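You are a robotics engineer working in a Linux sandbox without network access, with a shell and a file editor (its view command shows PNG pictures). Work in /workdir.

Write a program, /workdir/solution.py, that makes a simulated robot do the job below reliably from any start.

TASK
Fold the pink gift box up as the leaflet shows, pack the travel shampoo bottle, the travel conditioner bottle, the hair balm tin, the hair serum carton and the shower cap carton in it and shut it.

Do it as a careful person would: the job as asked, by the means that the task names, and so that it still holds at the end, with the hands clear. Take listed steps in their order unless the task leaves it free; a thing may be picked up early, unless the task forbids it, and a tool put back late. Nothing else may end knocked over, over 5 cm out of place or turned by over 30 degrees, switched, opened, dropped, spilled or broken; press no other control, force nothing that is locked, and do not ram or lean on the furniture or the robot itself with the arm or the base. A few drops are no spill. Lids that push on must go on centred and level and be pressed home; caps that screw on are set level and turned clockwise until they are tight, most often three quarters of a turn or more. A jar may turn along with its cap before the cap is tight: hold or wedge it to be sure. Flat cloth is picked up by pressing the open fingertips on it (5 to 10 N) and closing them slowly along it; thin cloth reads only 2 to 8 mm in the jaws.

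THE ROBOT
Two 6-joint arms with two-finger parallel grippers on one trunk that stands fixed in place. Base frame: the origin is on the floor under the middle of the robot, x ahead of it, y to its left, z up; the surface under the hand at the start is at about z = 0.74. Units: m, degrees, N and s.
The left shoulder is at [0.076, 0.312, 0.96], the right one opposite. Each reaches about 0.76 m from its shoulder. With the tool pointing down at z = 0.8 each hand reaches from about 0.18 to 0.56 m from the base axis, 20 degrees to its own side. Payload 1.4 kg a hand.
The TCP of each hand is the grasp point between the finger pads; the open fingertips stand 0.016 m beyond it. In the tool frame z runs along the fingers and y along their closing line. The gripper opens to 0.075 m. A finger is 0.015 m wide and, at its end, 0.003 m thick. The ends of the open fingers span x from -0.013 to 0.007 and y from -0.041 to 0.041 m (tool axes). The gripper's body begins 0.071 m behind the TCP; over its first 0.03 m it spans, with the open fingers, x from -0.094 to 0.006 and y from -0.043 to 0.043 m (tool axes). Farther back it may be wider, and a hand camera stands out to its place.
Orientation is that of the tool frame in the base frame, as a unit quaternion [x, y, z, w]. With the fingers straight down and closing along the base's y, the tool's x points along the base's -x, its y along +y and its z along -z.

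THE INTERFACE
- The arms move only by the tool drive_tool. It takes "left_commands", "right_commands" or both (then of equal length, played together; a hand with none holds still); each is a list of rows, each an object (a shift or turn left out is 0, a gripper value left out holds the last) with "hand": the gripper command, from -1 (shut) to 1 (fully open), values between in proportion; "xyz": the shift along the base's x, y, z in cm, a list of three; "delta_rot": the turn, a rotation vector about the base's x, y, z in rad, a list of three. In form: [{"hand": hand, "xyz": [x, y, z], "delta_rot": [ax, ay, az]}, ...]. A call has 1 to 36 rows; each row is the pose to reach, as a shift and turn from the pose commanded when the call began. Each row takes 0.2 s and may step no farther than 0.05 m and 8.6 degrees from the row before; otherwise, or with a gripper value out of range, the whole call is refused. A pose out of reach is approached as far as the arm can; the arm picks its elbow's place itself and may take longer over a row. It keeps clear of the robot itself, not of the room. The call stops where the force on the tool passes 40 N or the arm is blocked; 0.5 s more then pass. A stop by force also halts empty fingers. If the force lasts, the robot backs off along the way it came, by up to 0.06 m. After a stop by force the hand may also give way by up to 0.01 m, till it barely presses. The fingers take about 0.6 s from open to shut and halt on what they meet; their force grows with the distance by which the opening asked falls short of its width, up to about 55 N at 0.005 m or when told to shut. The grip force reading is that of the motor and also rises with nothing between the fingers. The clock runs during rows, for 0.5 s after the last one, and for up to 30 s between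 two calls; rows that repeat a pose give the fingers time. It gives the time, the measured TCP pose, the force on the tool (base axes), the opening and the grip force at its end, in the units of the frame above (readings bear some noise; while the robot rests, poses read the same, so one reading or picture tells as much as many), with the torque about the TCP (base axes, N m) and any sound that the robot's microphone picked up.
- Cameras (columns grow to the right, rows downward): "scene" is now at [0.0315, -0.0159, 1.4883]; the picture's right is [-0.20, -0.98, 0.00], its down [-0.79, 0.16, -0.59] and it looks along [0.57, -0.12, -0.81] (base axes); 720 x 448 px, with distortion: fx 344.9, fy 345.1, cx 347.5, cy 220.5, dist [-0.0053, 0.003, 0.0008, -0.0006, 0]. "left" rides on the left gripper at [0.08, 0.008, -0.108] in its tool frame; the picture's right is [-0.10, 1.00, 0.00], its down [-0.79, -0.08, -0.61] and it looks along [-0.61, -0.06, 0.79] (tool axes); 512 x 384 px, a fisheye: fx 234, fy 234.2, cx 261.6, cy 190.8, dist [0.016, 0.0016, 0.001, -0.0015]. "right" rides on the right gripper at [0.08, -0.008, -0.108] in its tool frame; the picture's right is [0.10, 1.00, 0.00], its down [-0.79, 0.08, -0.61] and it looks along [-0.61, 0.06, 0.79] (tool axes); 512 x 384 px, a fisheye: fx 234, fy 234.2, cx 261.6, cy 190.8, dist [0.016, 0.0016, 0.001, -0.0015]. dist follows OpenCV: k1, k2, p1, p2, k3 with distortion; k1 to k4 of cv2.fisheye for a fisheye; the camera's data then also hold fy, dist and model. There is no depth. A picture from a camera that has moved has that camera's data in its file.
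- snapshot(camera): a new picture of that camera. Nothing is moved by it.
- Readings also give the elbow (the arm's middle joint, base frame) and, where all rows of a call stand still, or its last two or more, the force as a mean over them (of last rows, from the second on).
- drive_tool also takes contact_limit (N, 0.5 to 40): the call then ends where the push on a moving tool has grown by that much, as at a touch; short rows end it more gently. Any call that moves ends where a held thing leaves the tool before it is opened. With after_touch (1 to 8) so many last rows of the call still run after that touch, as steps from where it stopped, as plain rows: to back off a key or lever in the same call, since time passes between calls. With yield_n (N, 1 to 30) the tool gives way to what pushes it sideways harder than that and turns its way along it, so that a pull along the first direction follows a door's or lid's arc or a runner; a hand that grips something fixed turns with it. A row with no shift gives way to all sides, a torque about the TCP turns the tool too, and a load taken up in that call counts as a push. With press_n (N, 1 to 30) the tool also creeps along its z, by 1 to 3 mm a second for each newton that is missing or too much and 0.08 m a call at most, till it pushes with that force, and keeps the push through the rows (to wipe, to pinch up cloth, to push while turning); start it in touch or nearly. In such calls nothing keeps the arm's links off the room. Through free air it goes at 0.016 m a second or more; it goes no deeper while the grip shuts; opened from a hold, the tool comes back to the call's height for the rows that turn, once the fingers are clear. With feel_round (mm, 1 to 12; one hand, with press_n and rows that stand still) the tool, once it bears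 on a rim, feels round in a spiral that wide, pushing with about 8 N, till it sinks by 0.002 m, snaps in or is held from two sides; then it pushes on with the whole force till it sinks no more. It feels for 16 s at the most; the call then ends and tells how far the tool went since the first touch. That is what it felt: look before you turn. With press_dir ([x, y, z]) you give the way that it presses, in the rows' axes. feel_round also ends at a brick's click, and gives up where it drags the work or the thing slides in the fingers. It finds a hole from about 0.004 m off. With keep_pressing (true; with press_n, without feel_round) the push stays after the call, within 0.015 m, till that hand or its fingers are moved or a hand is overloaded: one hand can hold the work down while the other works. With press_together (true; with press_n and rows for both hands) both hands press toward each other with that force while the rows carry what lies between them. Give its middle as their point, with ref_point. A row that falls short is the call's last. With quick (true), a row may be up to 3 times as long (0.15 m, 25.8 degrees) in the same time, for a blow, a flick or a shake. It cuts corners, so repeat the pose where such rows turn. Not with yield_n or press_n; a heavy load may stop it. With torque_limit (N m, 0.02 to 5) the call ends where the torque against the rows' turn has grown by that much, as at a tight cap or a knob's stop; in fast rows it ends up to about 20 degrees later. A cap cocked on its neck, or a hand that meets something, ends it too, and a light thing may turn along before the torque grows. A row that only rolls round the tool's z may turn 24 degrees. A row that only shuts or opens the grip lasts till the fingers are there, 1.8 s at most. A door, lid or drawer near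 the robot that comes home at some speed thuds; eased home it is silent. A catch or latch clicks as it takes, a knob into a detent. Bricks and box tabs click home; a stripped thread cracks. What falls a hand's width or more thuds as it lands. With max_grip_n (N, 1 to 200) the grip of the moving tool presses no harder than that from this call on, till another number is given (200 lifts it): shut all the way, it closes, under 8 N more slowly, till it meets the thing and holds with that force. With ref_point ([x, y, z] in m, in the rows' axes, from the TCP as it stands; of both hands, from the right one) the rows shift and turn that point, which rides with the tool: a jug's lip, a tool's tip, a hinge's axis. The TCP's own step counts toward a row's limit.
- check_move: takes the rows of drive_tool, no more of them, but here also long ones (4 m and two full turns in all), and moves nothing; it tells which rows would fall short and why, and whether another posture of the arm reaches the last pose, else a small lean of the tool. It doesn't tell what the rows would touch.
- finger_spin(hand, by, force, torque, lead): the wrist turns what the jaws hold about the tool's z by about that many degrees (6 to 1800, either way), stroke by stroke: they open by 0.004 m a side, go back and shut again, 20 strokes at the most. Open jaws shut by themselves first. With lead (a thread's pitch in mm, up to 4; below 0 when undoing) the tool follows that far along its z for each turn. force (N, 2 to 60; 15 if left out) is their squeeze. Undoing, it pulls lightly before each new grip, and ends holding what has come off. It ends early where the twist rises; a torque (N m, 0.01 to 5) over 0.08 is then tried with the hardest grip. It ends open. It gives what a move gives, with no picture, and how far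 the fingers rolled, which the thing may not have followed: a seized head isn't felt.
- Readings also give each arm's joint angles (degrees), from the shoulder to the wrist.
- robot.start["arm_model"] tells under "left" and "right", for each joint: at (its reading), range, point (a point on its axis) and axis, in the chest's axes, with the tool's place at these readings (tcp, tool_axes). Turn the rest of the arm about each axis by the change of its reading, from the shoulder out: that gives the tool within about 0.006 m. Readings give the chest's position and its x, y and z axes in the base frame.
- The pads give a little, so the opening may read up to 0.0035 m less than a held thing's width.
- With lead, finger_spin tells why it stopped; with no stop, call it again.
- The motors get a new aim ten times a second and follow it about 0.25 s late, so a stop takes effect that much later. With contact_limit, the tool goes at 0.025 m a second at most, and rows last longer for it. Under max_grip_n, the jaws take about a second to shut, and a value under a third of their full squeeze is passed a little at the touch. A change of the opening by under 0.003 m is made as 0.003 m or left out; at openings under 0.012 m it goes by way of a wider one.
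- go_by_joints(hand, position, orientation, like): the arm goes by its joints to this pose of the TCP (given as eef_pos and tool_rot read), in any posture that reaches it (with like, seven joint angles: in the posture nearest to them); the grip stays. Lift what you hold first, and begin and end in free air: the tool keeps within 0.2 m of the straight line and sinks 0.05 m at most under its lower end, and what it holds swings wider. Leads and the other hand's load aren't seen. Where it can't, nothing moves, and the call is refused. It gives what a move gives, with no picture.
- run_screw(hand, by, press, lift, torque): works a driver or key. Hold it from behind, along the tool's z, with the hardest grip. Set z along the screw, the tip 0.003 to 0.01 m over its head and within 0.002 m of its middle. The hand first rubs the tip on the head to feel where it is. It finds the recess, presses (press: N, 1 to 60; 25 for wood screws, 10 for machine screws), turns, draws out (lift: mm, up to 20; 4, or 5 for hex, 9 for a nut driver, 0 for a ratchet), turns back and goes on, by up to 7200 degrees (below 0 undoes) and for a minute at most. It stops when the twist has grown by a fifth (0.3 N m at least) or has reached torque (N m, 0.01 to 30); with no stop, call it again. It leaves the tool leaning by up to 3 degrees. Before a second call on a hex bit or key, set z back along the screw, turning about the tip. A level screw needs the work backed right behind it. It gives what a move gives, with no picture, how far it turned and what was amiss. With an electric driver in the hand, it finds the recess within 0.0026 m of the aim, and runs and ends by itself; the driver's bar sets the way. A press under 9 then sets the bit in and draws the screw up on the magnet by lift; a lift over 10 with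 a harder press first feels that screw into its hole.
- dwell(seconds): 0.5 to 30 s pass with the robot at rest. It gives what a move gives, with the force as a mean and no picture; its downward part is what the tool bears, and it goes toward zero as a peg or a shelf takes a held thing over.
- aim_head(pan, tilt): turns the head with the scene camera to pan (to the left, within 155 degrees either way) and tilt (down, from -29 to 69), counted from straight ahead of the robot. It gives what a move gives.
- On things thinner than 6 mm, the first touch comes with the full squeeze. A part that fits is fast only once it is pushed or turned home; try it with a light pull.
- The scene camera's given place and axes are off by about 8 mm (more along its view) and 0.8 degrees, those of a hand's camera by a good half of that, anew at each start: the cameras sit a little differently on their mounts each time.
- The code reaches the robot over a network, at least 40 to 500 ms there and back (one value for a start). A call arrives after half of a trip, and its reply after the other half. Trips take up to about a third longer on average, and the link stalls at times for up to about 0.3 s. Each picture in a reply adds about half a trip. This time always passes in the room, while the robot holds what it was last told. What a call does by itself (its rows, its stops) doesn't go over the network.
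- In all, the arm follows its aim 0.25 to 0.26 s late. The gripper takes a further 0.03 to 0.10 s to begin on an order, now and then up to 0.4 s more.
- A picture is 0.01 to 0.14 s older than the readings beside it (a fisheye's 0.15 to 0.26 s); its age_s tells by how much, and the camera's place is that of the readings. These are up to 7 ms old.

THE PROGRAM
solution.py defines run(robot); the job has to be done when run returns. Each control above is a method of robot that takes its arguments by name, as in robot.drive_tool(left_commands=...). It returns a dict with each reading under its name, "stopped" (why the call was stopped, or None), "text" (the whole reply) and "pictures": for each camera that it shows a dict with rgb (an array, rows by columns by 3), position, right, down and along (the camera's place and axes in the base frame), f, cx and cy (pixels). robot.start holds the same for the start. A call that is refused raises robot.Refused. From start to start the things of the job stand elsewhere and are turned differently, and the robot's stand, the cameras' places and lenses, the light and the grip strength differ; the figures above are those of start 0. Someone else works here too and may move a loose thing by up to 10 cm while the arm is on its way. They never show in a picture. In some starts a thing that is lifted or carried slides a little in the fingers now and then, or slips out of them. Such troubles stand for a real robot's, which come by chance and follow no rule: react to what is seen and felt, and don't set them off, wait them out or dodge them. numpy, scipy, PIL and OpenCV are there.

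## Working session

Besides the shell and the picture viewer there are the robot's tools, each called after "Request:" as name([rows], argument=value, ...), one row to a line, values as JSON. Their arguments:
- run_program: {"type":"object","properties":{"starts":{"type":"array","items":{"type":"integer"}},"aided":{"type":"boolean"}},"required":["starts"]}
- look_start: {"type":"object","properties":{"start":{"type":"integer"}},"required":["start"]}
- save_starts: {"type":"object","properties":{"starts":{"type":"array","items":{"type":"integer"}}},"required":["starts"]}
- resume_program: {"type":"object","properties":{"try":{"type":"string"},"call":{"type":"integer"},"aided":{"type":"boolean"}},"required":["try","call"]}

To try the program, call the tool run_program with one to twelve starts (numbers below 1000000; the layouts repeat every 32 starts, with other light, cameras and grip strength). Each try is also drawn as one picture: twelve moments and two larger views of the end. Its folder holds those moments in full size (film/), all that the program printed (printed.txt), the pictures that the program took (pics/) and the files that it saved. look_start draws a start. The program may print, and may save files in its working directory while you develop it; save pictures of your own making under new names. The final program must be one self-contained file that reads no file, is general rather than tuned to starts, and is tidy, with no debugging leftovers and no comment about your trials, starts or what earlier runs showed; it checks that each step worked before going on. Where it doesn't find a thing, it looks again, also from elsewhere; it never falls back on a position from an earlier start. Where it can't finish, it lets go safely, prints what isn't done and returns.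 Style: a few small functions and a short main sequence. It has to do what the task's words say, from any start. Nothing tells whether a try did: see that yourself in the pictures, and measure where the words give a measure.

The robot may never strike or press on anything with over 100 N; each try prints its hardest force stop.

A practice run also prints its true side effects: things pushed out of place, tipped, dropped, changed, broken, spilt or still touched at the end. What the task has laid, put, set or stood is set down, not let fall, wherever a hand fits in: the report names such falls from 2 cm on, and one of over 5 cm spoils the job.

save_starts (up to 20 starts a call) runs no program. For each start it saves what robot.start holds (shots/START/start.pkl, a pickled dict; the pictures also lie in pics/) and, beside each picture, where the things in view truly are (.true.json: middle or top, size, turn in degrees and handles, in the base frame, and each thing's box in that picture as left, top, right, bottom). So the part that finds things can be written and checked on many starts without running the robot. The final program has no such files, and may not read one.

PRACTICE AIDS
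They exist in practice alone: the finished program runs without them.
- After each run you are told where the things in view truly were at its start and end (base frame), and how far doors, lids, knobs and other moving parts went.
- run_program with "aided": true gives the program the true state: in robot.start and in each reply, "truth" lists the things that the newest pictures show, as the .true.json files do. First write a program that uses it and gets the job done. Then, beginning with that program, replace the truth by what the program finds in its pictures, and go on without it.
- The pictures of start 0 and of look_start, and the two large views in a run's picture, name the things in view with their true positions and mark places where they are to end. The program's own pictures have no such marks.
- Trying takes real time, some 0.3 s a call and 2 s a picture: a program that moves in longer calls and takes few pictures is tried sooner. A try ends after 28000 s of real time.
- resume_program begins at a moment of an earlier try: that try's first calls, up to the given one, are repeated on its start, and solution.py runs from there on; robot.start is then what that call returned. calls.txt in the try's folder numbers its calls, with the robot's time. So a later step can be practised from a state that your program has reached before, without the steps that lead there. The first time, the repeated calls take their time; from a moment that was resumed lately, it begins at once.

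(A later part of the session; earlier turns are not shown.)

```bash
cd /workdir && for d in runs/080_start* runs/082_start*; do echo -n "${d##*/}: "; grep "fold_front_wall>lift_front_wall" $d/log.txt | awk '{print $4,$5,$6}' | sed 's/a[0-9].*//' | head -12 | tr '\n' ' '; echo; done; sed -n '/^def lift_front_wall/,/^def fold_back_ear/p' src/f_fold.py; sed -n 314,345p runs/082_start70/log.txt | cut -c1-150
```

```text
080_start1001: l[-1 0 1] l[1 -3 4] l[2 -7 4] l[2 -6 2] l[0 -3 -2] l[-1 4 3] l[-1 1 2] l[-1 -1 0] 
080_start39: l[0 1 -1] l[2 -4 3] l[1 -8 2] l[1 -6 0] l[0 -5 -2] l[1 9 -6] l[1 9 -1] l[1 9 6] 
080_start40: l[2 -2 1] l[3 -5 3] l[3 -8 3] l[4 -6 2] l[2 -4 -2] l[2 6 1] l[2 3 2] l[2 1 -1] 
080_start42: l[0 0 1] l[1 -5 5] l[1 -8 3] l[0 -4 1] l[-1 -4 -2] l[-1 4 1] l[0 2 4] l[1 -1 0] 
080_start48: l[1 0 2] l[3 -5 4] l[3 -8 3] l[2 -5 2] l[1 -4 -1] l[1 2 3] l[1 0 3] l[1 -3 -1] 
080_start49: l[0 0 3] l[1 -6 5] l[1 -9 4] l[0 -4 1] l[-1 -3 -2] l[-1 2 3] l[0 0 3] l[0 -2 -2] 
080_start51: l[1 -1 1] l[3 -5 3] l[4 -9 3] l[2 -6 0] l[1 -5 -2] l[0 4 2] l[0 2 3] l[1 -1 2] 
080_start53: l[2 -1 0] l[1 -3 4] l[2 -7 4] l[1 0 0] l[0 -4 -2] l[0 5 1] l[0 3 3] l[1 1 -2] 
080_start54: l[1 -2 2] l[3 -5 4] l[3 -7 3] l[3 -6 3] l[1 -5 0] l[0 4 3] l[0 8 2] l[0 6 6] 
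080_start55: l[2 0 1] l[1 -4 4] l[2 -7 3] l[2 -5 -1] l[0 -2 -3] l[1 7 0] l[1 5 2] l[1 2 -1] 
080_start56: l[0 1 2] l[1 -4 4] l[3 -8 4] l[2 -6 1] l[1 -4 -2] l[0 3 3] l[0 1 1] l[1 -1 -1] 
080_start57: l[1 -1 3] l[3 -5 4] l[3 -7 4] l[2 -3 1] l[2 -4 0] l[1 4 1] l[1 1 2] l[2 -1 -2] 
082_start70: l[1 -1 4] l[2 -13 7] l[1 -15 6] l[0 -14 3] l[-1 -13 5] l[-2 -3 -5] l[-7 7 -15] l[-7 15 -20] l[0 -1 3] l[2 -5 5] l[2 -8 5] l[1 -3 3] 
082_start71: l[1 0 2] l[2 -4 5] l[3 -7 4] l[2 -1 0] l[2 -3 -1] l[0 6 1] l[1 5 3] l[1 2 2] 
082_start72: l[-1 -1 2] l[1 -6 4] l[2 -7 4] l[2 -3 1] l[1 -5 -1] l[0 4 2] l[0 3 4] l[0 -1 0] 
082_start73: l[0 1 1] l[2 -4 4] l[2 -8 3] l[2 -4 0] l[0 -3 -1] l[0 3 3] l[0 1 3] l[0 -2 -1] 
082_start74: l[-1 1 3] l[1 -5 3] l[1 -8 3] l[-1 -2 1] l[-2 -3 -1] l[-1 3 2] l[0 2 2] l[0 0 -1] 
082_start75: l[1 1 3] l[2 -3 5] l[3 -7 4] l[3 -3 2] l[1 -4 0] l[0 4 3] l[0 3 5] l[1 -1 2] 
082_start76: l[0 1 3] l[4 -5 4] l[3 -8 3] l[2 -6 2] l[1 -5 -2] l[1 5 2] l[1 6 2] l[2 4 0] 
082_start77: l[0 -1 4] l[2 -5 5] l[3 -9 4] l[1 -3 1] l[1 -5 0] l[1 2 3] l[1 0 5] l[1 -3 3] 
082_start78: l[1 1 2] l[1 -4 5] l[1 -7 4] l[-1 -3 2] l[-1 -4 -1] l[-1 4 4] l[0 0 2] l[1 -1 -2] 
082_start79: l[0 0 2] l[1 -4 4] l[1 -7 4] l[1 -3 1] l[0 -3 -1] l[0 5 2] l[0 4 5] l[0 0 3] 
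082_start80: l[2 1 1] l[2 -6 3] l[1 -8 3] l[1 -6 1] l[1 -4 -3] l[0 4 3] l[1 0 3] l[1 -3 -1] 
082_start81: l[0 0 2] l[3 -5 5] l[1 -8 3] l[0 -6 1] l[0 -4 -2] l[-1 4 3] l[0 0 -1] l[1 -1 -3] 
def lift_front_wall(rig):
    """Tip the box to get a finger under the inner wall's edge, and stand the front wall up."""
    def at_edge(front, roll, force):
        return on_inner_wall(front, roll, .0465, 22, 0, force, .017)

    rig.move(step=.025, right=[holding(rig), holding(rig, pitch=7, up=.003)],
             left=[at(V(0, .15, .09), down(180, 0, 22), 0), at(V(0, .21, .06)), at(V(0, .21, .012))])
    rig.move(step=.008, left=[at_edge(13, 4, (-2, 0)), at_edge(13, 4, (-3, 0))])
    rig.move(left=[at_edge(13, 6, (-3, 1))], right=[holding(rig), holding(rig, (0, 2, -18))])
    rig.move(step=.012, left=[at_edge(30, 20, (-3, 1)), at_edge(50, 30, (-3, 0))])
    for stage in ((70, 36, .034, 22, 0, (-3, -1)), (88, 45, .034, 22, .04, (-2.5, -3)),
                  (90, 72, .034, 22, .06, (-1.5, -5)), (90, 100, .034, 22, .06, (-1, -6))):
        rig.move(step=.01, left=[on_inner_wall(*stage)])


def roll_front_wall(rig):
    """Roll the inner wall over the ears; where one of them holds it up, ease off and come again."""
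    for _ in range(3):
        rig.move(step=.01, left=[on_inner_wall(90, 130, .036, 18, .044, (-1, -7))])
        rig.move(step=.01, left=[on_inner_wall(90, 150, .038, 8, .034, (-2, -8))])
        if rig.lag('left')[2] < .014:
            break
        rig.move(step=.01, left=[on_inner_wall(90, roll, .034, 22, .05, (-1.5, -press))
                                 for roll, press in ((100, 4), (75, 3))])
    rig.move(step=.01, left=[on_inner_wall(90, 155, .04, 0, .028, (-3, -8))])


def seat_front_wall(rig):
    """Pinch the rolled wall and stroke its inner layer down into the slots. False if it is not in the jaws."""
    def on_wall(*force):
        return at(V(0, EAR_Y, max(rig.pose('left')[0][2], .01)), down(180), 0, force)

    rig.move(hold=4, left=[on_wall(0, -2, 3)])
    rolled = pinches(rig, 'front')
    if rolled and rig.clicks < 2:
        rig.move(left=[on_wall(0, -1, -18)])
        rig.move(hold=4, left=[on_wall(0, -1, -18)], max_grip_n=12)
    rig.move(left=[on_wall(0, 0, 0)], max_grip_n=12)
    rig.set_grip('left', .03, 200)
    rig.move(left=[at(V(0, EAR_Y, .072), down(180, -8))])
    return rolled


def press_front_wall(rig, y):
    """Press on the wall's top, for the inner wall's two tabs to click home."""
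    top = V(.02, y, .054)
    rig.move(step=.02, left=[at(top + .02 * Z, down(150, -10, 2), .01), at(top + .006 * Z), at(top, force=-3 * Z)])
    rig.move(left=[at(top, force=-13 * Z)])
    rig.move(left=[at(top), at(top + .025 * Z), at(V(0, EAR_Y, .08), down(180, -12), .038)])


def fold_front_wall(rig):
    flat, sprung, standing = [dict(front=angle, top=roll, inner=roll) for angle, roll in ((0, 0), (52, 56), (90, 90))]
    take(rig, 'near side', FLAT_PLACE)
    state = recognise(rig, flat, sprung, standing) if 'front' in rig.folds else 0
    if state == 0:
        lift_front_wall(rig)
    elif state == 1:
        rig.travel('left', at(V(0, .135, .052), down(180, 0, 35), OPEN))
        rig.move(step=.01, left=[at(V(0, .058, .054), force=-3 * Y), on_inner_wall(90, 113, .034, 22, .044, (-3, -4))])
    else:
        rig.travel('left', at(V(0, EAR_Y, .08), down(180, -12), .038), clear=.08)
    if state < 2:
        rig.clicks = 0
        roll_front_wall(rig)
    rig.folds.update(standing)
    for tries, y in enumerate((.079, .079, .073, .085)):
        if tries or state == 2:
            rig.move(step=.02, left=[at(V(0, EAR_Y, .02), down(180))])
        if not seat_front_wall(rig):
            break
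        if rig.clicks < 2:
            press_front_wall(rig, y)
        if rig.clicks >= 2:
            rig.folds.update({name: 90 for name in PANELS if 'side' in name or 'front' in name})
            return True
    rig.folds.update(sprung)
    return False


def fold_back_ear(rig, s):
227 538s attempt>stand_back:1178  l[0 0 0]a0F[-1 1 1]o30 r[0 0 0]a0F[2 2 1]o35 | 
228 540s attempt>stand_back:1178  l[-1 0 -4]a1F[2 -2 1]o30 r[-2 -2 -2]a1F[0 0 0]o35 | 
229 541s attempt>stand_back:1178  l[1 0 -1]a0F[-2 0 0]o30 r[0 -1 -1]a0F[0 0 0]o35 | 
230 545s park>travel:693  l[-1 -2 2]a0F[2 0 2]o74 | 
231 549s park>travel:693  r[0 1 -1]a1F[1 -1 1]o75 | 
232 549s locate>view:713 scene  | 
  = locate err[-1 -8 1] 
== 8 fold the front wall call 232 robot 549s real 911s
233 554s take>travel:693  r[-1 -1 1]a0F[0 0 0]o38 | box[1 8 1 -1 0]
234 554s locate>view:713 scene  | 
  = locate err[-3 -8 1] 
235 558s fold_front_wall>take:1140  r[0 -1 1]a0F[0 0 -4]o38 | box[3 8 1 -1 0]
236 559s take>set_grip:666  r[3 0 2]a1F[-1 0 -5]o2 | RS89
237 561s fold_front_wall>take:1142  r[2 0 1]a0F[0 2 -21]o2 | 
238 561s locate>view:713 scene  | 
  = locate err[-4 -8 1] 
239 564s take>carry:1151  r[2 -1 -1]a0F[0 1 1]o2 | 
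240 566s take>carry:1153  r[1 2 1]a0F[1 0 -19]o2 | box[0 12 2 -1 0]
241 566s locate>view:713 scene  | 
  = locate err[-3 -8 2] 
242 566s recognise>view:713 scene  | box[3 8 2 -2 0]
  = recognise 0 {'front': 0, 'top': 0, 'inner': 0}
243 575s fold_front_wall>lift_front_wall:1364  l[0 -1 3]a0F[0 1 -1]o0 r[2 1 1]a1F[1 -2 -6]o2 | box[0 5 13 -1 6] BW3
244 577s fold_front_wall>lift_front_wall:1366  l[2 -5 5]a2F[0 -2 -1]o0 | 
245 579s fold_front_wall>lift_front_wall:1367  l[2 -8 5]a2F[1 -1 0]o0 r[0 0 1]a1F[0 5 -20]o2 | box[1 3 2 -1 1] IW5 WT6 FW11 BW0
246 581s fold_front_wall>lift_front_wall:1368  l[1 -3 3]a1F[1 -4 -1]o0 | IW9 WT10 FW53
247 583s fold_front_wall>lift_front_wall:1371  l[0 -5 0]a1F[-3 -1 -1]o0 | IW6 WT7 FW79
248 584s fold_front_wall>lift_front_wall:1371  l[0 3 2]a0F[1 -3 -3]o40 | IW12 WT14 FW91 RF91 LF92 LS80
249 586s fold_front_wall>lift_front_wall:1371  l[0 1 4]a1F[1 -1 -6]o60 | WT44 IW14 RF95 LF97
250 587s fold_front_wall>lift_front_wall:1371  l[0 -2 1]a1F[-1 0 -5]o60 | WT72 IW20 LS86
251 589s fold_front_wall>roll_front_wall:1377  l[1 -5 2]a1F[-2 1 -6]o44 | WT97 IW24 FW88 RF90 LF91 LS90
252 590s fold_front_wall>roll_front_wall:1378  l[0 -9 -2]a2F[2 -3 -5]o32 | IW48
```

```bash
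cd /workdir && cp -r src old/src_082
```

```text
(no output)
```

Request:
run_program(starts=[82,83,84,85,86,87,88,89,90,91,92,93], aided=true)

```text
start 82: the program ran to its end; ended at 827 s after 441 calls; force stops 1, the hardest at 40 N; side effects: none; picture: runs/083_start82/film.png
truly, at the start (base frame, m): pink gift box middle [0.5, -0.284, 0.741], turned -164.0 degrees; travel shampoo bottle middle [0.322, -0.051, 0.75], turned 116.0 degrees; pink gift box inside top [0.501, -0.285, 0.743], turned -164.0 degrees; travel conditioner bottle middle [0.611, 0.124, 0.75], turned 144.0 degrees; hair balm tin middle [0.478, 0.197, 0.75], turned 111.0 degrees; hair serum carton middle [0.585, 0.035, 0.75], turned 2.0 degrees; shower cap carton middle [0.387, 0.123, 0.749], turned -111.0 degrees; pink gift box right front ear middle [0.357, -0.209, 0.741], turned to -0.0 degrees (shut 90.0, open 0.0); pink gift box inner wall middle [0.453, -0.124, 0.741], turned to -0.0 degrees (shut 90.0, open 0.0); pink gift box wall top middle [0.461, -0.15, 0.741], turned to -0.0 degrees (shut 90.0, open 0.0); pink gift box front wall middle [0.469, -0.177, 0.741], turned to -0.0 degrees (shut 90.0, open 0.0); pink gift box right side middle [0.389, -0.317, 0.741], turned to 0.0 degrees (shut 90.0, open 0.0); pink gift box left front ear middle [0.58, -0.143, 0.741], turned to -0.0 degrees (shut 90.0, open 0.0); pink gift box right back ear middle [0.421, -0.423, 0.741], turned to 0.0 degrees (shut 90.0, open 0.0); pink gift box left side middle [0.612, -0.251, 0.741], turned to 0.0 degrees (shut 90.0, open 0.0); pink gift box back wall middle [0.532, -0.391, 0.741], turned to -0.0 degrees (shut 90.0, open 0.0)
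truly, at the end (base frame, m): pink gift box middle [0.406, -0.002, 0.741], turned 173.0 degrees; travel shampoo bottle middle [0.432, -0.055, 0.753], turned 173.0 degrees; pink gift box inside top [0.406, -0.003, 0.743], turned 173.0 degrees; travel conditioner bottle middle [0.437, -0.008, 0.753], turned 173.0 degrees; hair serum carton middle [0.446, 0.042, 0.753], turned -7.0 degrees; red switch cap middle [0.45, -0.685, 0.747], turned -90.0 degrees; blue switch cap middle [0.42, -0.75, 0.747], turned -90.0 degrees; copper heater coil middle [0.575, -0.685, 0.774], turned -90.0 degrees; hairdryer fan motor middle [0.525, -0.765, 0.772], turned -90.0 degrees
truly, parts that move: pink gift box right front ear turns from 90 (shut) to 0 (open) degrees: -0 at the start, -19 to 155.6 on the way, 89.6 at the end; pink gift box inner wall turns from 90 (shut) to 0 (open) degrees: -0 at the start, -0 to 108.2 on the way, 99.5 at the end; pink gift box wall top turns from 90 (shut) to 0 (open) degrees: -0 at the start, -0.1 to 97.9 on the way, 79.5 at the end; pink gift box front wall turns from 90 (shut) to 0 (open) degrees: -0 at the start, -0 to 90.8 on the way, 89.5 at the end; pink gift box right side turns from 90 (shut) to 0 (open) degrees: 0 at the start, -0.1 to 143.1 on the way, 89.7 at the end; pink gift box left front ear turns from 90 (shut) to 0 (open) degrees: -0 at the start, -6.8 to 153.3 on the way, 89.6 at the end; pink gift box right back ear turns from 90 (shut) to 0 (open) degrees: 0 at the start, -19 to 170.2 on the way, 89.5 at the end; pink gift box left side turns from 90 (shut) to 0 (open) degrees: 0 at the start, 0 to 139.5 on the way, 89.6 at the end

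start 83: the program ran to its end; ended at 889 s after 434 calls; force stops 0; side effects: none; picture: runs/083_start83/film.png
truly, at the start (base frame, m): pink gift box middle [0.49, -0.18, 0.741], turned 164.0 degrees; travel shampoo bottle middle [0.31, 0.213, 0.75], turned -133.0 degrees; pink gift box inside top [0.49, -0.182, 0.743], turned 164.0 degrees; travel conditioner bottle middle [0.501, 0.088, 0.75], turned -84.0 degrees; hair balm tin middle [0.451, 0.305, 0.75], turned 131.0 degrees; hair serum carton middle [0.384, 0.073, 0.75], turned -89.0 degrees; shower cap carton middle [0.616, 0.204, 0.749], turned 163.0 degrees; pink gift box right side middle [0.379, -0.148, 0.741], turned to 0.0 degrees (shut 90.0, open 0.0); pink gift box right front ear middle [0.41, -0.04, 0.741], turned to -0.0 degrees (shut 90.0, open 0.0); pink gift box right back ear middle [0.348, -0.254, 0.741], turned to 0.0 degrees (shut 90.0, open 0.0); pink gift box inner wall middle [0.536, -0.02, 0.741], turned to -0.0 degrees (shut 90.0, open 0.0); pink gift box wall top middle [0.529, -0.046, 0.741], turned to -0.0 degrees (shut 90.0, open 0.0); pink gift box front wall middle [0.521, -0.073, 0.741], turned to -0.0 degrees (shut 90.0, open 0.0); pink gift box back wall middle [0.46, -0.287, 0.741], turned to -0.0 degrees (shut 90.0, open 0.0); pink gift box right lid wing middle [0.328, -0.363, 0.741], turned to 0.0 degrees (shut 90.0, open 0.0); pink gift box lid middle [0.43, -0.389, 0.741], turned to 0.0 degrees (shut 90.0, open 0.0)
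truly, at the end (base frame, m): pink gift box middle [0.402, -0.003, 0.741], turned 174.0 degrees; travel shampoo bottle middle [0.426, -0.055, 0.753], turned 175.0 degrees; pink gift box inside top [0.401, -0.005, 0.743], turned 174.0 degrees; travel conditioner bottle middle [0.43, -0.009, 0.753], turned -6.0 degrees; hair balm tin middle [0.352, -0.029, 0.753], turned 130.0 degrees; hair serum carton middle [0.438, 0.04, 0.753], turned -6.0 degrees; shower cap carton middle [0.361, 0.041, 0.752], turned 172.0 degrees; red switch cap middle [0.45, -0.635, 0.747], turned -90.0 degrees; blue switch cap middle [0.42, -0.7, 0.747], turned -90.0 degrees; copper heater coil middle [0.575, -0.635, 0.774], turned -90.0 degrees; hairdryer fan motor middle [0.525, -0.715, 0.772], turned -90.0 degrees; teal hairdryer housing middle [0.424, -0.861, 0.767], turned -86.0 degrees
truly, parts that move: pink gift box right side turns from 90 (shut) to 0 (open) degrees: 0 at the start, -0.1 to 142.5 on the way, 90 at the end; pink gift box right front ear turns from 90 (shut) to 0 (open) degrees: -0 at the start, -17.4 to 156.7 on the way, 89.6 at the end; pink gift box right back ear turns from 90 (shut) to 0 (open) degrees: 0 at the start, -17.4 to 167.7 on the way, 89.5 at the end; pink gift box inner wall turns from 90 (shut) to 0 (open) degrees: -0 at the start, -0 to 108.6 on the way, 99.5 at the end; pink gift box wall top turns from 90 (shut) to 0 (open) degrees: -0 at the start, -0.3 to 97.4 on the way, 79.5 at the end; pink gift box front wall turns from 90 (shut) to 0 (open) degrees: -0 at the start, -0 to 90.8 on the way, 89.5 at the end; pink gift box back wall turns from 90 (shut) to 0 (open) degrees: -0 at the start, -0.1 to 90.6 on the way, 87.6 at the end; pink gift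 box right lid wing turns from 90 (shut) to 0 (open) degrees: 0 at the start, -0.2 to 172 on the way, 99.3 at the end

start 84: the program ran to its end; ended at 879 s after 427 calls; force stops 0; side effects: none; picture: runs/083_start84/film.png
truly, at the start (base frame, m): pink gift box middle [0.503, -0.195, 0.741], turned 172.0 degrees; travel shampoo bottle middle [0.489, 0.103, 0.75], turned 112.0 degrees; pink gift box inside top [0.503, -0.196, 0.743], turned 172.0 degrees; travel conditioner bottle middle [0.321, 0.002, 0.75], turned 42.0 degrees; hair balm tin middle [0.404, 0.168, 0.75], turned 123.0 degrees; hair serum carton middle [0.546, 0.285, 0.75], turned -47.0 degrees; shower cap carton middle [0.595, 0.122, 0.749], turned -99.0 degrees; pink gift box right side middle [0.388, -0.178, 0.741], turned to 0.0 degrees (shut 90.0, open 0.0); pink gift box right front ear middle [0.405, -0.066, 0.741], turned to -0.0 degrees (shut 90.0, open 0.0); pink gift box right back ear middle [0.372, -0.287, 0.741], turned to 0.0 degrees (shut 90.0, open 0.0); pink gift box front wall middle [0.519, -0.084, 0.741], turned to -0.0 degrees (shut 90.0, open 0.0); pink gift box wall top middle [0.523, -0.057, 0.741], turned to -0.0 degrees (shut 90.0, open 0.0); pink gift box inner wall middle [0.527, -0.03, 0.741], turned to 0.0 degrees (shut 90.0, open 0.0); pink gift box back wall middle [0.487, -0.305, 0.741], turned to -0.0 degrees (shut 90.0, open 0.0); pink gift box right lid wing middle [0.366, -0.397, 0.741], turned to 0.0 degrees (shut 90.0, open 0.0); pink gift box left side middle [0.618, -0.211, 0.741], turned to 0.0 degrees (shut 90.0, open 0.0)
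truly, at the end (base frame, m): pink gift box middle [0.403, 0.009, 0.741], turned 175.0 degrees; travel shampoo bottle middle [0.429, -0.044, 0.753], turned 175.0 degrees; pink gift box inside top [0.403, 0.007, 0.743], turned 175.0 degrees; travel conditioner bottle middle [0.433, 0.004, 0.753], turned 176.0 degrees; hair balm tin middle [0.353, -0.016, 0.753], turned -170.0 degrees; hair serum carton middle [0.438, 0.051, 0.753], turned -5.0 degrees; red switch cap middle [0.45, -0.635, 0.747], turned -90.0 degrees; blue switch cap middle [0.42, -0.7, 0.747], turned -90.0 degrees; copper heater coil middle [0.575, -0.635, 0.774], turned -90.0 degrees; hairdryer fan motor middle [0.525, -0.715, 0.772], turned -90.0 degrees; teal hairdryer housing middle [0.424, -0.861, 0.767], turned -86.0 degrees
truly, parts that move: pink gift box right side turns from 90 (shut) to 0 (open) degrees: 0 at the start, -0.1 to 142.4 on the way, 89.5 at the end; pink gift box right front ear turns from 90 (shut) to 0 (open) degrees: -0 at the start, -17.2 to 156 on the way, 89.6 at the end; pink gift box right back ear turns from 90 (shut) to 0 (open) degrees: 0 at the start, -17.2 to 166.9 on the way, 89.5 at the end; pink gift box front wall turns from 90 (shut) to 0 (open) degrees: -0 at the start, -0 to 90.7 on the way, 89.5 at the end; pink gift box wall top turns from 90 (shut) to 0 (open) degrees: -0 at the start, -0.2 to 97.3 on the way, 79.8 at the end; pink gift box inner wall turns from 90 (shut) to 0 (open) degrees: 0 at the start, 0 to 105.8 on the way, 99.2 at the end; pink gift box back wall turns from 90 (shut) to 0 (open) degrees: -0 at the start, -0.1 to 90.5 on the way, 88.2 at the end; pink gift box right lid wing turns from 90 (shut) to 0 (open) degrees: 0 at the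 start, 0 to 172 on the way, 99.1 at the end

start 85: the program ran to its end; ended at 937 s after 427 calls; force stops 0; side effects: none; picture: runs/083_start85/film.png
truly, at the start (base frame, m): pink gift box middle [0.467, -0.285, 0.741], turned 167.0 degrees; travel shampoo bottle middle [0.561, 0.057, 0.75], turned 8.0 degrees; pink gift box inside top [0.466, -0.286, 0.743], turned 167.0 degrees; travel conditioner bottle middle [0.43, 0.066, 0.75], turned 130.0 degrees; hair balm tin middle [0.415, 0.199, 0.75], turned 51.0 degrees; hair serum carton middle [0.697, 0.061, 0.75], turned -34.0 degrees; shower cap carton middle [0.342, -0.031, 0.749], turned -147.0 degrees; pink gift box right front ear middle [0.379, -0.149, 0.741], turned to -0.0 degrees (shut 90.0, open 0.0); pink gift box right side middle [0.353, -0.259, 0.741], turned to 0.0 degrees (shut 90.0, open 0.0); pink gift box front wall middle [0.492, -0.176, 0.741], turned to -0.0 degrees (shut 90.0, open 0.0); pink gift box wall top middle [0.498, -0.149, 0.741], turned to -0.0 degrees (shut 90.0, open 0.0); pink gift box inner wall middle [0.504, -0.122, 0.741], turned to -0.0 degrees (shut 90.0, open 0.0); pink gift box right back ear middle [0.329, -0.367, 0.741], turned to 0.0 degrees (shut 90.0, open 0.0); pink gift box back wall middle [0.442, -0.393, 0.741], turned to -0.0 degrees (shut 90.0, open 0.0); pink gift box left front ear middle [0.605, -0.201, 0.741], turned to -0.0 degrees (shut 90.0, open 0.0); pink gift box left side middle [0.58, -0.311, 0.741], turned to 0.0 degrees (shut 90.0, open 0.0)
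truly, at the end (base frame, m): pink gift box middle [0.403, 0.001, 0.741], turned 175.0 degrees; travel shampoo bottle middle [0.425, -0.051, 0.753], turned -5.0 degrees; pink gift box inside top [0.403, 0.0, 0.743], turned 175.0 degrees; travel conditioner bottle middle [0.433, -0.003, 0.753], turned 175.0 degrees; hair balm tin middle [0.353, -0.027, 0.753], turned 46.0 degrees; hair serum carton middle [0.438, 0.043, 0.753], turned -6.0 degrees; shower cap carton middle [0.365, 0.042, 0.752], turned 174.0 degrees; red switch cap middle [0.45, -0.685, 0.747], turned -90.0 degrees; blue switch cap middle [0.42, -0.75, 0.747], turned -90.0 degrees; copper heater coil middle [0.575, -0.685, 0.774], turned -90.0 degrees; hairdryer fan motor middle [0.525, -0.765, 0.772], turned -90.0 degrees
truly, parts that move: pink gift box right front ear turns from 90 (shut) to 0 (open) degrees: -0 at the start, -12.2 to 157.9 on the way, 89.6 at the end; pink gift box right side turns from 90 (shut) to 0 (open) degrees: 0 at the start, -0.2 to 142 on the way, 89.7 at the end; pink gift box front wall turns from 90 (shut) to 0 (open) degrees: -0 at the start, -0.2 to 90.7 on the way, 89.5 at the end; pink gift box wall top turns from 90 (shut) to 0 (open) degrees: -0 at the start, -0 to 97.7 on the way, 80.4 at the end; pink gift box inner wall turns from 90 (shut) to 0 (open) degrees: -0 at the start, -0 to 108.5 on the way, 98.7 at the end; pink gift box right back ear turns from 90 (shut) to 0 (open) degrees: 0 at the start, -12.4 to 168.9 on the way, 89.4 at the end; pink gift box back wall turns from 90 (shut) to 0 (open) degrees: -0 at the start, -0.1 to 90.5 on the way, 87.6 at the end; pink gift box left front ear turns from 90 (shut) to 0 (open) degrees: -0 at the start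, -12.3 to 154.6 on the way, 89.6 at the end

start 86: the program ran to its end; ended at 829 s after 451 calls; force stops 0; side effects: none; picture: runs/083_start86/film.png
truly, at the start (base frame, m): pink gift box middle [0.528, -0.155, 0.741], turned 155.0 degrees; travel shampoo bottle middle [0.703, 0.079, 0.75], turned -99.0 degrees; pink gift box inside top [0.527, -0.156, 0.743], turned 155.0 degrees; travel conditioner bottle middle [0.567, 0.263, 0.75], turned -105.0 degrees; hair balm tin middle [0.617, 0.105, 0.75], turned -78.0 degrees; hair serum carton middle [0.429, 0.156, 0.75], turned 124.0 degrees; shower cap carton middle [0.693, 0.191, 0.749], turned 27.0 degrees; pink gift box right side middle [0.422, -0.105, 0.741], turned to 0.0 degrees (shut 90.0, open 0.0); pink gift box right back ear middle [0.376, -0.206, 0.741], turned to 0.0 degrees (shut 90.0, open 0.0); pink gift box right front ear middle [0.47, -0.004, 0.741], turned to -0.0 degrees (shut 90.0, open 0.0); pink gift box right lid wing middle [0.338, -0.309, 0.741], turned to 0.0 degrees (shut 90.0, open 0.0); pink gift box back wall middle [0.48, -0.255, 0.741], turned to -0.0 degrees (shut 90.0, open 0.0); pink gift box front wall middle [0.575, -0.054, 0.741], turned to -0.0 degrees (shut 90.0, open 0.0); pink gift box wall top middle [0.587, -0.029, 0.741], turned to -0.0 degrees (shut 90.0, open 0.0); pink gift box inner wall middle [0.598, -0.004, 0.741], turned to -0.0 degrees (shut 90.0, open 0.0); pink gift box lid middle [0.436, -0.351, 0.741], turned to 0.0 degrees (shut 90.0, open 0.0)
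truly, at the end (base frame, m): pink gift box middle [0.397, 0.001, 0.741], turned 172.0 degrees; travel shampoo bottle middle [0.42, -0.052, 0.753], turned -5.0 degrees; pink gift box inside top [0.397, -0.001, 0.743], turned 172.0 degrees; travel conditioner bottle middle [0.427, -0.005, 0.753], turned 173.0 degrees; red switch cap middle [0.55, -0.635, 0.747], turned -90.0 degrees; blue switch cap middle [0.52, -0.7, 0.747], turned -90.0 degrees
truly, parts that move: pink gift box right side turns from 90 (shut) to 0 (open) degrees: 0 at the start, -0.2 to 142.5 on the way, 89.6 at the end; pink gift box right back ear turns from 90 (shut) to 0 (open) degrees: 0 at the start, -13.4 to 167.8 on the way, 89.4 at the end; pink gift box right front ear turns from 90 (shut) to 0 (open) degrees: -0 at the start, -13.1 to 156.5 on the way, 89.6 at the end; pink gift box right lid wing turns from 90 (shut) to 0 (open) degrees: 0 at the start, -0.4 to 172 on the way, 98.9 at the end; pink gift box back wall turns from 90 (shut) to 0 (open) degrees: -0 at the start, -0.6 to 90.5 on the way, 87.6 at the end; pink gift box front wall turns from 90 (shut) to 0 (open) degrees: -0 at the start, -0.1 to 90.7 on the way, 89.5 at the end; pink gift box wall top turns from 90 (shut) to 0 (open) degrees: -0 at the start, -0 to 97.3 on the way, 82.6 at the end; pink gift box inner wall turns from 90 (shut) to 0 (open) degrees: -0 at the start, -0 to 108.8 on the way, 96.5 at the end

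start 87: the program ran to its end; ended at 800 s after 405 calls; force stops 0; side effects: none; picture: runs/083_start87/film.png
truly, at the start (base frame, m): pink gift box middle [0.457, -0.138, 0.741], turned 163.0 degrees; travel shampoo bottle middle [0.448, 0.113, 0.75], turned -1.0 degrees; pink gift box inside top [0.457, -0.14, 0.743], turned 163.0 degrees; travel conditioner bottle middle [0.486, 0.423, 0.75], turned 103.0 degrees; hair balm tin middle [0.35, 0.113, 0.75], turned -131.0 degrees; hair serum carton middle [0.381, 0.292, 0.75], turned -22.0 degrees; shower cap carton middle [0.632, 0.263, 0.749], turned 89.0 degrees; pink gift box right side middle [0.346, -0.103, 0.741], turned to 0.0 degrees (shut 90.0, open 0.0); pink gift box right front ear middle [0.38, 0.004, 0.741], turned to -0.0 degrees (shut 90.0, open 0.0); pink gift box right back ear middle [0.313, -0.209, 0.741], turned to 0.0 degrees (shut 90.0, open 0.0); pink gift box front wall middle [0.49, -0.032, 0.741], turned to -0.0 degrees (shut 90.0, open 0.0); pink gift box wall top middle [0.499, -0.005, 0.741], turned to -0.0 degrees (shut 90.0, open 0.0); pink gift box inner wall middle [0.507, 0.021, 0.741], turned to -0.0 degrees (shut 90.0, open 0.0); pink gift box back wall middle [0.424, -0.244, 0.741], turned to -0.0 degrees (shut 90.0, open 0.0); pink gift box right lid wing middle [0.29, -0.317, 0.741], turned to 0.0 degrees (shut 90.0, open 0.0); pink gift box left side middle [0.568, -0.173, 0.741], turned to 0.0 degrees (shut 90.0, open 0.0)
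truly, at the end (base frame, m): pink gift box inside top [0.4, -0.003, 0.743], turned 175.0 degrees; travel conditioner bottle middle [0.432, -0.009, 0.753], turned -5.0 degrees; shower cap carton middle [0.361, 0.043, 0.752], turned 176.0 degrees; blue switch cap middle [0.42, -0.6, 0.747], turned -90.0 degrees; red switch cap middle [0.45, -0.535, 0.747], turned -90.0 degrees; hairdryer fan motor middle [0.525, -0.615, 0.772], turned -90.0 degrees; copper heater coil middle [0.575, -0.535, 0.774], turned -90.0 degrees; teal hairdryer housing middle [0.424, -0.761, 0.767], turned -86.0 degrees; white lint filter middle [0.625, -0.615, 0.751], turned -90.0 degrees
truly, parts that move: pink gift box right side turns from 90 (shut) to 0 (open) degrees: 0 at the start, -0.1 to 142.1 on the way, 89.6 at the end; pink gift box right front ear turns from 90 (shut) to 0 (open) degrees: -0 at the start, -12.3 to 154.6 on the way, 89.6 at the end; pink gift box right back ear turns from 90 (shut) to 0 (open) degrees: 0 at the start, -12.6 to 168.9 on the way, 89.4 at the end; pink gift box front wall turns from 90 (shut) to 0 (open) degrees: -0 at the start, -0.1 to 90.7 on the way, 89.5 at the end; pink gift box wall top turns from 90 (shut) to 0 (open) degrees: -0 at the start, -0 to 97.2 on the way, 80.3 at the end; pink gift box inner wall turns from 90 (shut) to 0 (open) degrees: -0 at the start, -0 to 104.1 on the way, 98.8 at the end; pink gift box back wall turns from 90 (shut) to 0 (open) degrees: -0 at the start, -0.2 to 90.6 on the way, 87.7 at the end; pink gift box right lid wing turns from 90 (shut) to 0 (open) degrees: 0 at the start, -0.4 to 172 on the way, 99.5 at the end

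start 88: the program ran to its end; ended at 732 s after 389 calls; force stops 0; side effects: none; picture: runs/083_start88/film.png
truly, at the start (base frame, m): pink gift box middle [0.488, -0.088, 0.741], turned -168.0 degrees; travel shampoo bottle middle [0.397, 0.324, 0.75], turned -12.0 degrees; pink gift box inside top [0.488, -0.09, 0.743], turned -168.0 degrees; travel conditioner bottle middle [0.551, 0.221, 0.75], turned -33.0 degrees; hair balm tin middle [0.424, 0.224, 0.75], turned -152.0 degrees; hair serum carton middle [0.307, 0.155, 0.75], turned 105.0 degrees; shower cap carton middle [0.506, 0.389, 0.749], turned -101.0 degrees; pink gift box right front ear middle [0.35, -0.003, 0.741], turned to -0.0 degrees (shut 90.0, open 0.0); pink gift box right side middle [0.375, -0.113, 0.741], turned to 0.0 degrees (shut 90.0, open 0.0); pink gift box front wall middle [0.464, 0.021, 0.741], turned to -0.0 degrees (shut 90.0, open 0.0); pink gift box wall top middle [0.458, 0.048, 0.741], turned to -0.0 degrees (shut 90.0, open 0.0); pink gift box inner wall middle [0.452, 0.075, 0.741], turned to -0.0 degrees (shut 90.0, open 0.0); pink gift box right back ear middle [0.399, -0.221, 0.741], turned to 0.0 degrees (shut 90.0, open 0.0); pink gift box back wall middle [0.512, -0.197, 0.741], turned to -0.0 degrees (shut 90.0, open 0.0); pink gift box left front ear middle [0.577, 0.047, 0.741], turned to -0.0 degrees (shut 90.0, open 0.0); pink gift box left side middle [0.601, -0.063, 0.741], turned to 0.0 degrees (shut 90.0, open 0.0)
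truly, at the end (base frame, m): pink gift box middle [0.4, -0.006, 0.741], turned 174.0 degrees; travel shampoo bottle middle [0.423, -0.059, 0.753], turned -5.0 degrees; pink gift box inside top [0.4, -0.008, 0.743], turned 174.0 degrees; travel conditioner bottle middle [0.43, -0.014, 0.753], turned -5.0 degrees; hair balm tin middle [0.35, -0.033, 0.753], turned -153.0 degrees; shower cap carton middle [0.36, 0.037, 0.752], turned 174.0 degrees; blue switch cap middle [0.42, -0.6, 0.747], turned -90.0 degrees; red switch cap middle [0.45, -0.535, 0.747], turned -90.0 degrees; hairdryer fan motor middle [0.525, -0.615, 0.772], turned -90.0 degrees; copper heater coil middle [0.575, -0.535, 0.774], turned -90.0 degrees; teal hairdryer housing middle [0.424, -0.761, 0.767], turned -86.0 degrees; white lint filter middle [0.625, -0.615, 0.751], turned -90.0 degrees
truly, parts that move: pink gift box right front ear turns from 90 (shut) to 0 (open) degrees: -0 at the start, -16.4 to 156.7 on the way, 89.6 at the end; pink gift box right side turns from 90 (shut) to 0 (open) degrees: 0 at the start, -0.1 to 142.1 on the way, 89.7 at the end; pink gift box front wall turns from 90 (shut) to 0 (open) degrees: -0 at the start, -0.1 to 90.8 on the way, 89.5 at the end; pink gift box wall top turns from 90 (shut) to 0 (open) degrees: -0 at the start, -0 to 98.2 on the way, 81.1 at the end; pink gift box inner wall turns from 90 (shut) to 0 (open) degrees: -0 at the start, -0 to 108.3 on the way, 97.9 at the end; pink gift box right back ear turns from 90 (shut) to 0 (open) degrees: 0 at the start, -16.4 to 168.1 on the way, 89.4 at the end; pink gift box back wall turns from 90 (shut) to 0 (open) degrees: -0 at the start, -0.1 to 90.5 on the way, 87.7 at the end; pink gift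 box left front ear turns from 90 (shut) to 0 (open) degrees: -0 at the start, -9.3 to 154.7 on the way, 89.6 at the end

start 89: the program ran to its end; ended at 905 s after 432 calls; force stops 0; side effects: none; picture: runs/083_start89/film.png
truly, at the start (base frame, m): pink gift box middle [0.42, -0.226, 0.741], turned -170.0 degrees; travel shampoo bottle middle [0.526, 0.185, 0.75], turned -164.0 degrees; pink gift box inside top [0.42, -0.227, 0.743], turned -170.0 degrees; travel conditioner bottle middle [0.414, 0.101, 0.75], turned 170.0 degrees; hair balm tin middle [0.652, 0.041, 0.75], turned 47.0 degrees; hair serum carton middle [0.567, 0.087, 0.75], turned 123.0 degrees; shower cap carton middle [0.305, 0.038, 0.749], turned 12.0 degrees; pink gift box right front ear middle [0.287, -0.135, 0.741], turned to -0.0 degrees (shut 90.0, open 0.0); pink gift box right side middle [0.306, -0.245, 0.741], turned to 0.0 degrees (shut 90.0, open 0.0); pink gift box front wall middle [0.401, -0.116, 0.741], turned to -0.0 degrees (shut 90.0, open 0.0); pink gift box wall top middle [0.396, -0.089, 0.741], turned to -0.0 degrees (shut 90.0, open 0.0); pink gift box inner wall middle [0.392, -0.062, 0.741], turned to -0.0 degrees (shut 90.0, open 0.0); pink gift box right back ear middle [0.325, -0.355, 0.741], turned to 0.0 degrees (shut 90.0, open 0.0); pink gift box left front ear middle [0.515, -0.095, 0.741], turned to -0.0 degrees (shut 90.0, open 0.0); pink gift box back wall middle [0.439, -0.335, 0.741], turned to -0.0 degrees (shut 90.0, open 0.0); pink gift box left side middle [0.535, -0.206, 0.741], turned to 0.0 degrees (shut 90.0, open 0.0)
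truly, at the end (base frame, m): pink gift box middle [0.39, 0.014, 0.741], turned 175.0 degrees; travel shampoo bottle middle [0.414, -0.041, 0.753], turned 175.0 degrees; pink gift box inside top [0.39, 0.012, 0.743], turned 175.0 degrees; travel conditioner bottle middle [0.42, 0.007, 0.753], turned 175.0 degrees; hair serum carton middle [0.428, 0.056, 0.753], turned 175.0 degrees; red switch cap middle [0.45, -0.685, 0.747], turned -90.0 degrees; blue switch cap middle [0.42, -0.75, 0.747], turned -90.0 degrees; copper heater coil middle [0.575, -0.685, 0.774], turned -90.0 degrees; hairdryer fan motor middle [0.525, -0.765, 0.772], turned -90.0 degrees
truly, parts that move: pink gift box right front ear turns from 90 (shut) to 0 (open) degrees: -0 at the start, -13.5 to 155.8 on the way, 89.6 at the end; pink gift box right side turns from 90 (shut) to 0 (open) degrees: 0 at the start, -0.2 to 142.6 on the way, 89.8 at the end; pink gift box front wall turns from 90 (shut) to 0 (open) degrees: -0 at the start, -0 to 90.7 on the way, 89.5 at the end; pink gift box wall top turns from 90 (shut) to 0 (open) degrees: -0 at the start, -0.2 to 97.6 on the way, 79.8 at the end; pink gift box inner wall turns from 90 (shut) to 0 (open) degrees: -0 at the start, -0 to 108.5 on the way, 99.2 at the end; pink gift box right back ear turns from 90 (shut) to 0 (open) degrees: 0 at the start, -13.8 to 162.5 on the way, 89.6 at the end; pink gift box left front ear turns from 90 (shut) to 0 (open) degrees: -0 at the start, -13.2 to 150.4 on the way, 89.6 at the end; pink gift box back wall turns from 90 (shut) to 0 (open) degrees: -0 at the start, -0.1 to 90.5 on the way, 87.6 at the end

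start 90: the program ran to its end; ended at 817 s after 430 calls; force stops 0; side effects: none; picture: runs/083_start90/film.png
truly, at the start (base frame, m): pink gift box middle [0.485, -0.272, 0.741], turned 169.0 degrees; travel shampoo bottle middle [0.432, 0.2, 0.75], turned -108.0 degrees; pink gift box inside top [0.484, -0.274, 0.743], turned 169.0 degrees; travel conditioner bottle middle [0.348, -0.032, 0.75], turned -61.0 degrees; hair balm tin middle [0.542, 0.132, 0.75], turned -162.0 degrees; hair serum carton middle [0.602, -0.026, 0.75], turned -69.0 degrees; shower cap carton middle [0.483, 0.03, 0.749], turned -34.0 degrees; pink gift box right front ear middle [0.392, -0.14, 0.741], turned to -0.0 degrees (shut 90.0, open 0.0); pink gift box right side middle [0.37, -0.251, 0.741], turned to 0.0 degrees (shut 90.0, open 0.0); pink gift box front wall middle [0.505, -0.163, 0.741], turned to -0.0 degrees (shut 90.0, open 0.0); pink gift box wall top middle [0.511, -0.136, 0.741], turned to -0.0 degrees (shut 90.0, open 0.0); pink gift box inner wall middle [0.516, -0.109, 0.741], turned to -0.0 degrees (shut 90.0, open 0.0); pink gift box right back ear middle [0.35, -0.359, 0.741], turned to 0.0 degrees (shut 90.0, open 0.0); pink gift box back wall middle [0.464, -0.382, 0.741], turned to -0.0 degrees (shut 90.0, open 0.0); pink gift box left front ear middle [0.62, -0.184, 0.741], turned to -0.0 degrees (shut 90.0, open 0.0); pink gift box left side middle [0.599, -0.294, 0.741], turned to 0.0 degrees (shut 90.0, open 0.0)
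truly, at the end (base frame, m): pink gift box middle [0.404, 0.006, 0.741], turned 175.0 degrees; travel shampoo bottle middle [0.432, -0.046, 0.753], turned 176.0 degrees; pink gift box inside top [0.404, 0.004, 0.743], turned 175.0 degrees; travel conditioner bottle middle [0.435, 0.001, 0.753], turned -4.0 degrees; hair balm tin middle [0.352, -0.02, 0.753], turned -163.0 degrees; hair serum carton middle [0.443, 0.05, 0.753], turned -5.0 degrees; shower cap carton middle [0.366, 0.049, 0.752], turned -5.0 degrees; red switch cap middle [0.45, -0.685, 0.747], turned -90.0 degrees; blue switch cap middle [0.42, -0.75, 0.747], turned -90.0 degrees; copper heater coil middle [0.575, -0.685, 0.774], turned -90.0 degrees; hairdryer fan motor middle [0.525, -0.765, 0.772], turned -90.0 degrees
truly, parts that move: pink gift box right front ear turns from 90 (shut) to 0 (open) degrees: -0 at the start, -12.6 to 154.7 on the way, 89.6 at the end; pink gift box right side turns from 90 (shut) to 0 (open) degrees: 0 at the start, -0.1 to 142.3 on the way, 90.7 at the end; pink gift box front wall turns from 90 (shut) to 0 (open) degrees: -0 at the start, -0.1 to 90.8 on the way, 89.5 at the end; pink gift box wall top turns from 90 (shut) to 0 (open) degrees: -0 at the start, -0 to 97.3 on the way, 79.2 at the end; pink gift box inner wall turns from 90 (shut) to 0 (open) degrees: -0 at the start, -0 to 108.8 on the way, 99.8 at the end; pink gift box right back ear turns from 90 (shut) to 0 (open) degrees: 0 at the start, -12.9 to 165.2 on the way, 89.5 at the end; pink gift box back wall turns from 90 (shut) to 0 (open) degrees: -0 at the start, -0.1 to 90.6 on the way, 88 at the end; pink gift box left front ear turns from 90 (shut) to 0 (open) degrees: -0 at the start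, -9.3 to 153.2 on the way, 89.6 at the end

start 91: the program ran to its end; ended at 964 s after 429 calls; force stops 0; side effects: none; picture: runs/083_start91/film.png
truly, at the start (base frame, m): pink gift box middle [0.422, -0.27, 0.741], turned -150.0 degrees; travel shampoo bottle middle [0.492, 0.264, 0.75], turned 70.0 degrees; pink gift box inside top [0.423, -0.272, 0.743], turned -150.0 degrees; travel conditioner bottle middle [0.357, -0.009, 0.75], turned 53.0 degrees; hair balm tin middle [0.49, 0.019, 0.75], turned 101.0 degrees; hair serum carton middle [0.552, 0.101, 0.75], turned 166.0 degrees; shower cap carton middle [0.643, 0.048, 0.749], turned 0.0 degrees; pink gift box right front ear middle [0.265, -0.231, 0.741], turned to -0.0 degrees (shut 90.0, open 0.0); pink gift box wall top middle [0.353, -0.15, 0.741], turned to -0.0 degrees (shut 90.0, open 0.0); pink gift box inner wall middle [0.339, -0.126, 0.741], turned to -0.0 degrees (shut 90.0, open 0.0); pink gift box front wall middle [0.367, -0.174, 0.741], turned to -0.0 degrees (shut 90.0, open 0.0); pink gift box right side middle [0.321, -0.328, 0.741], turned to 0.0 degrees (shut 90.0, open 0.0); pink gift box left front ear middle [0.467, -0.115, 0.741], turned to -0.0 degrees (shut 90.0, open 0.0); pink gift box left side middle [0.523, -0.212, 0.741], turned to 0.0 degrees (shut 90.0, open 0.0); pink gift box right back ear middle [0.376, -0.424, 0.741], turned to 0.0 degrees (shut 90.0, open 0.0); pink gift box back wall middle [0.477, -0.367, 0.741], turned to -0.0 degrees (shut 90.0, open 0.0)
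truly, at the end (base frame, m): pink gift box middle [0.401, 0.0, 0.741], turned 174.0 degrees; travel shampoo bottle middle [0.427, -0.055, 0.753], turned -6.0 degrees; pink gift box inside top [0.401, -0.002, 0.743], turned 174.0 degrees; red switch cap middle [0.45, -0.685, 0.747], turned -90.0 degrees; blue switch cap middle [0.42, -0.75, 0.747], turned -90.0 degrees; copper heater coil middle [0.575, -0.685, 0.774], turned -90.0 degrees; hairdryer fan motor middle [0.525, -0.765, 0.772], turned -90.0 degrees
truly, parts that move: pink gift box right front ear turns from 90 (shut) to 0 (open) degrees: -0 at the start, -18.7 to 155.4 on the way, 89.6 at the end; pink gift box wall top turns from 90 (shut) to 0 (open) degrees: -0 at the start, -0.1 to 96.9 on the way, 80.6 at the end; pink gift box inner wall turns from 90 (shut) to 0 (open) degrees: -0 at the start, -0 to 110.3 on the way, 98.5 at the end; pink gift box front wall turns from 90 (shut) to 0 (open) degrees: -0 at the start, -0.2 to 90.8 on the way, 89.5 at the end; pink gift box right side turns from 90 (shut) to 0 (open) degrees: 0 at the start, -0.1 to 143 on the way, 89.5 at the end; pink gift box left front ear turns from 90 (shut) to 0 (open) degrees: -0 at the start, -12 to 147.2 on the way, 89.6 at the end; pink gift box left side turns from 90 (shut) to 0 (open) degrees: 0 at the start, 0 to 141.9 on the way, 89.6 at the end; pink gift box right back ear turns from 90 (shut) to 0 (open) degrees: 0 at the start, -18.6 to 166.7 on the way, 89.5 at the end

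start 92: the program ran to its end; ended at 709 s after 395 calls; force stops 0; side effects: none; picture: runs/083_start92/film.png
truly, at the start (base frame, m): pink gift box middle [0.5, -0.082, 0.741], turned 167.0 degrees; travel shampoo bottle middle [0.378, 0.189, 0.75], turned 159.0 degrees; pink gift box inside top [0.499, -0.084, 0.743], turned 167.0 degrees; travel conditioner bottle middle [0.666, 0.236, 0.75], turned -77.0 degrees; hair balm tin middle [0.547, 0.404, 0.75], turned -109.0 degrees; hair serum carton middle [0.517, 0.285, 0.75], turned -86.0 degrees; shower cap carton middle [0.4, 0.296, 0.749], turned 161.0 degrees; pink gift box right side middle [0.386, -0.057, 0.741], turned to 0.0 degrees (shut 90.0, open 0.0); pink gift box right front ear middle [0.411, 0.053, 0.741], turned to -0.0 degrees (shut 90.0, open 0.0); pink gift box right back ear middle [0.362, -0.165, 0.741], turned to 0.0 degrees (shut 90.0, open 0.0); pink gift box front wall middle [0.524, 0.026, 0.741], turned to -0.0 degrees (shut 90.0, open 0.0); pink gift box wall top middle [0.53, 0.053, 0.741], turned to -0.0 degrees (shut 90.0, open 0.0); pink gift box back wall middle [0.476, -0.191, 0.741], turned to -0.0 degrees (shut 90.0, open 0.0); pink gift box right lid wing middle [0.348, -0.275, 0.741], turned to 0.0 degrees (shut 90.0, open 0.0); pink gift box inner wall middle [0.536, 0.08, 0.741], turned to -0.0 degrees (shut 90.0, open 0.0); pink gift box lid middle [0.453, -0.295, 0.741], turned to 0.0 degrees (shut 90.0, open 0.0)
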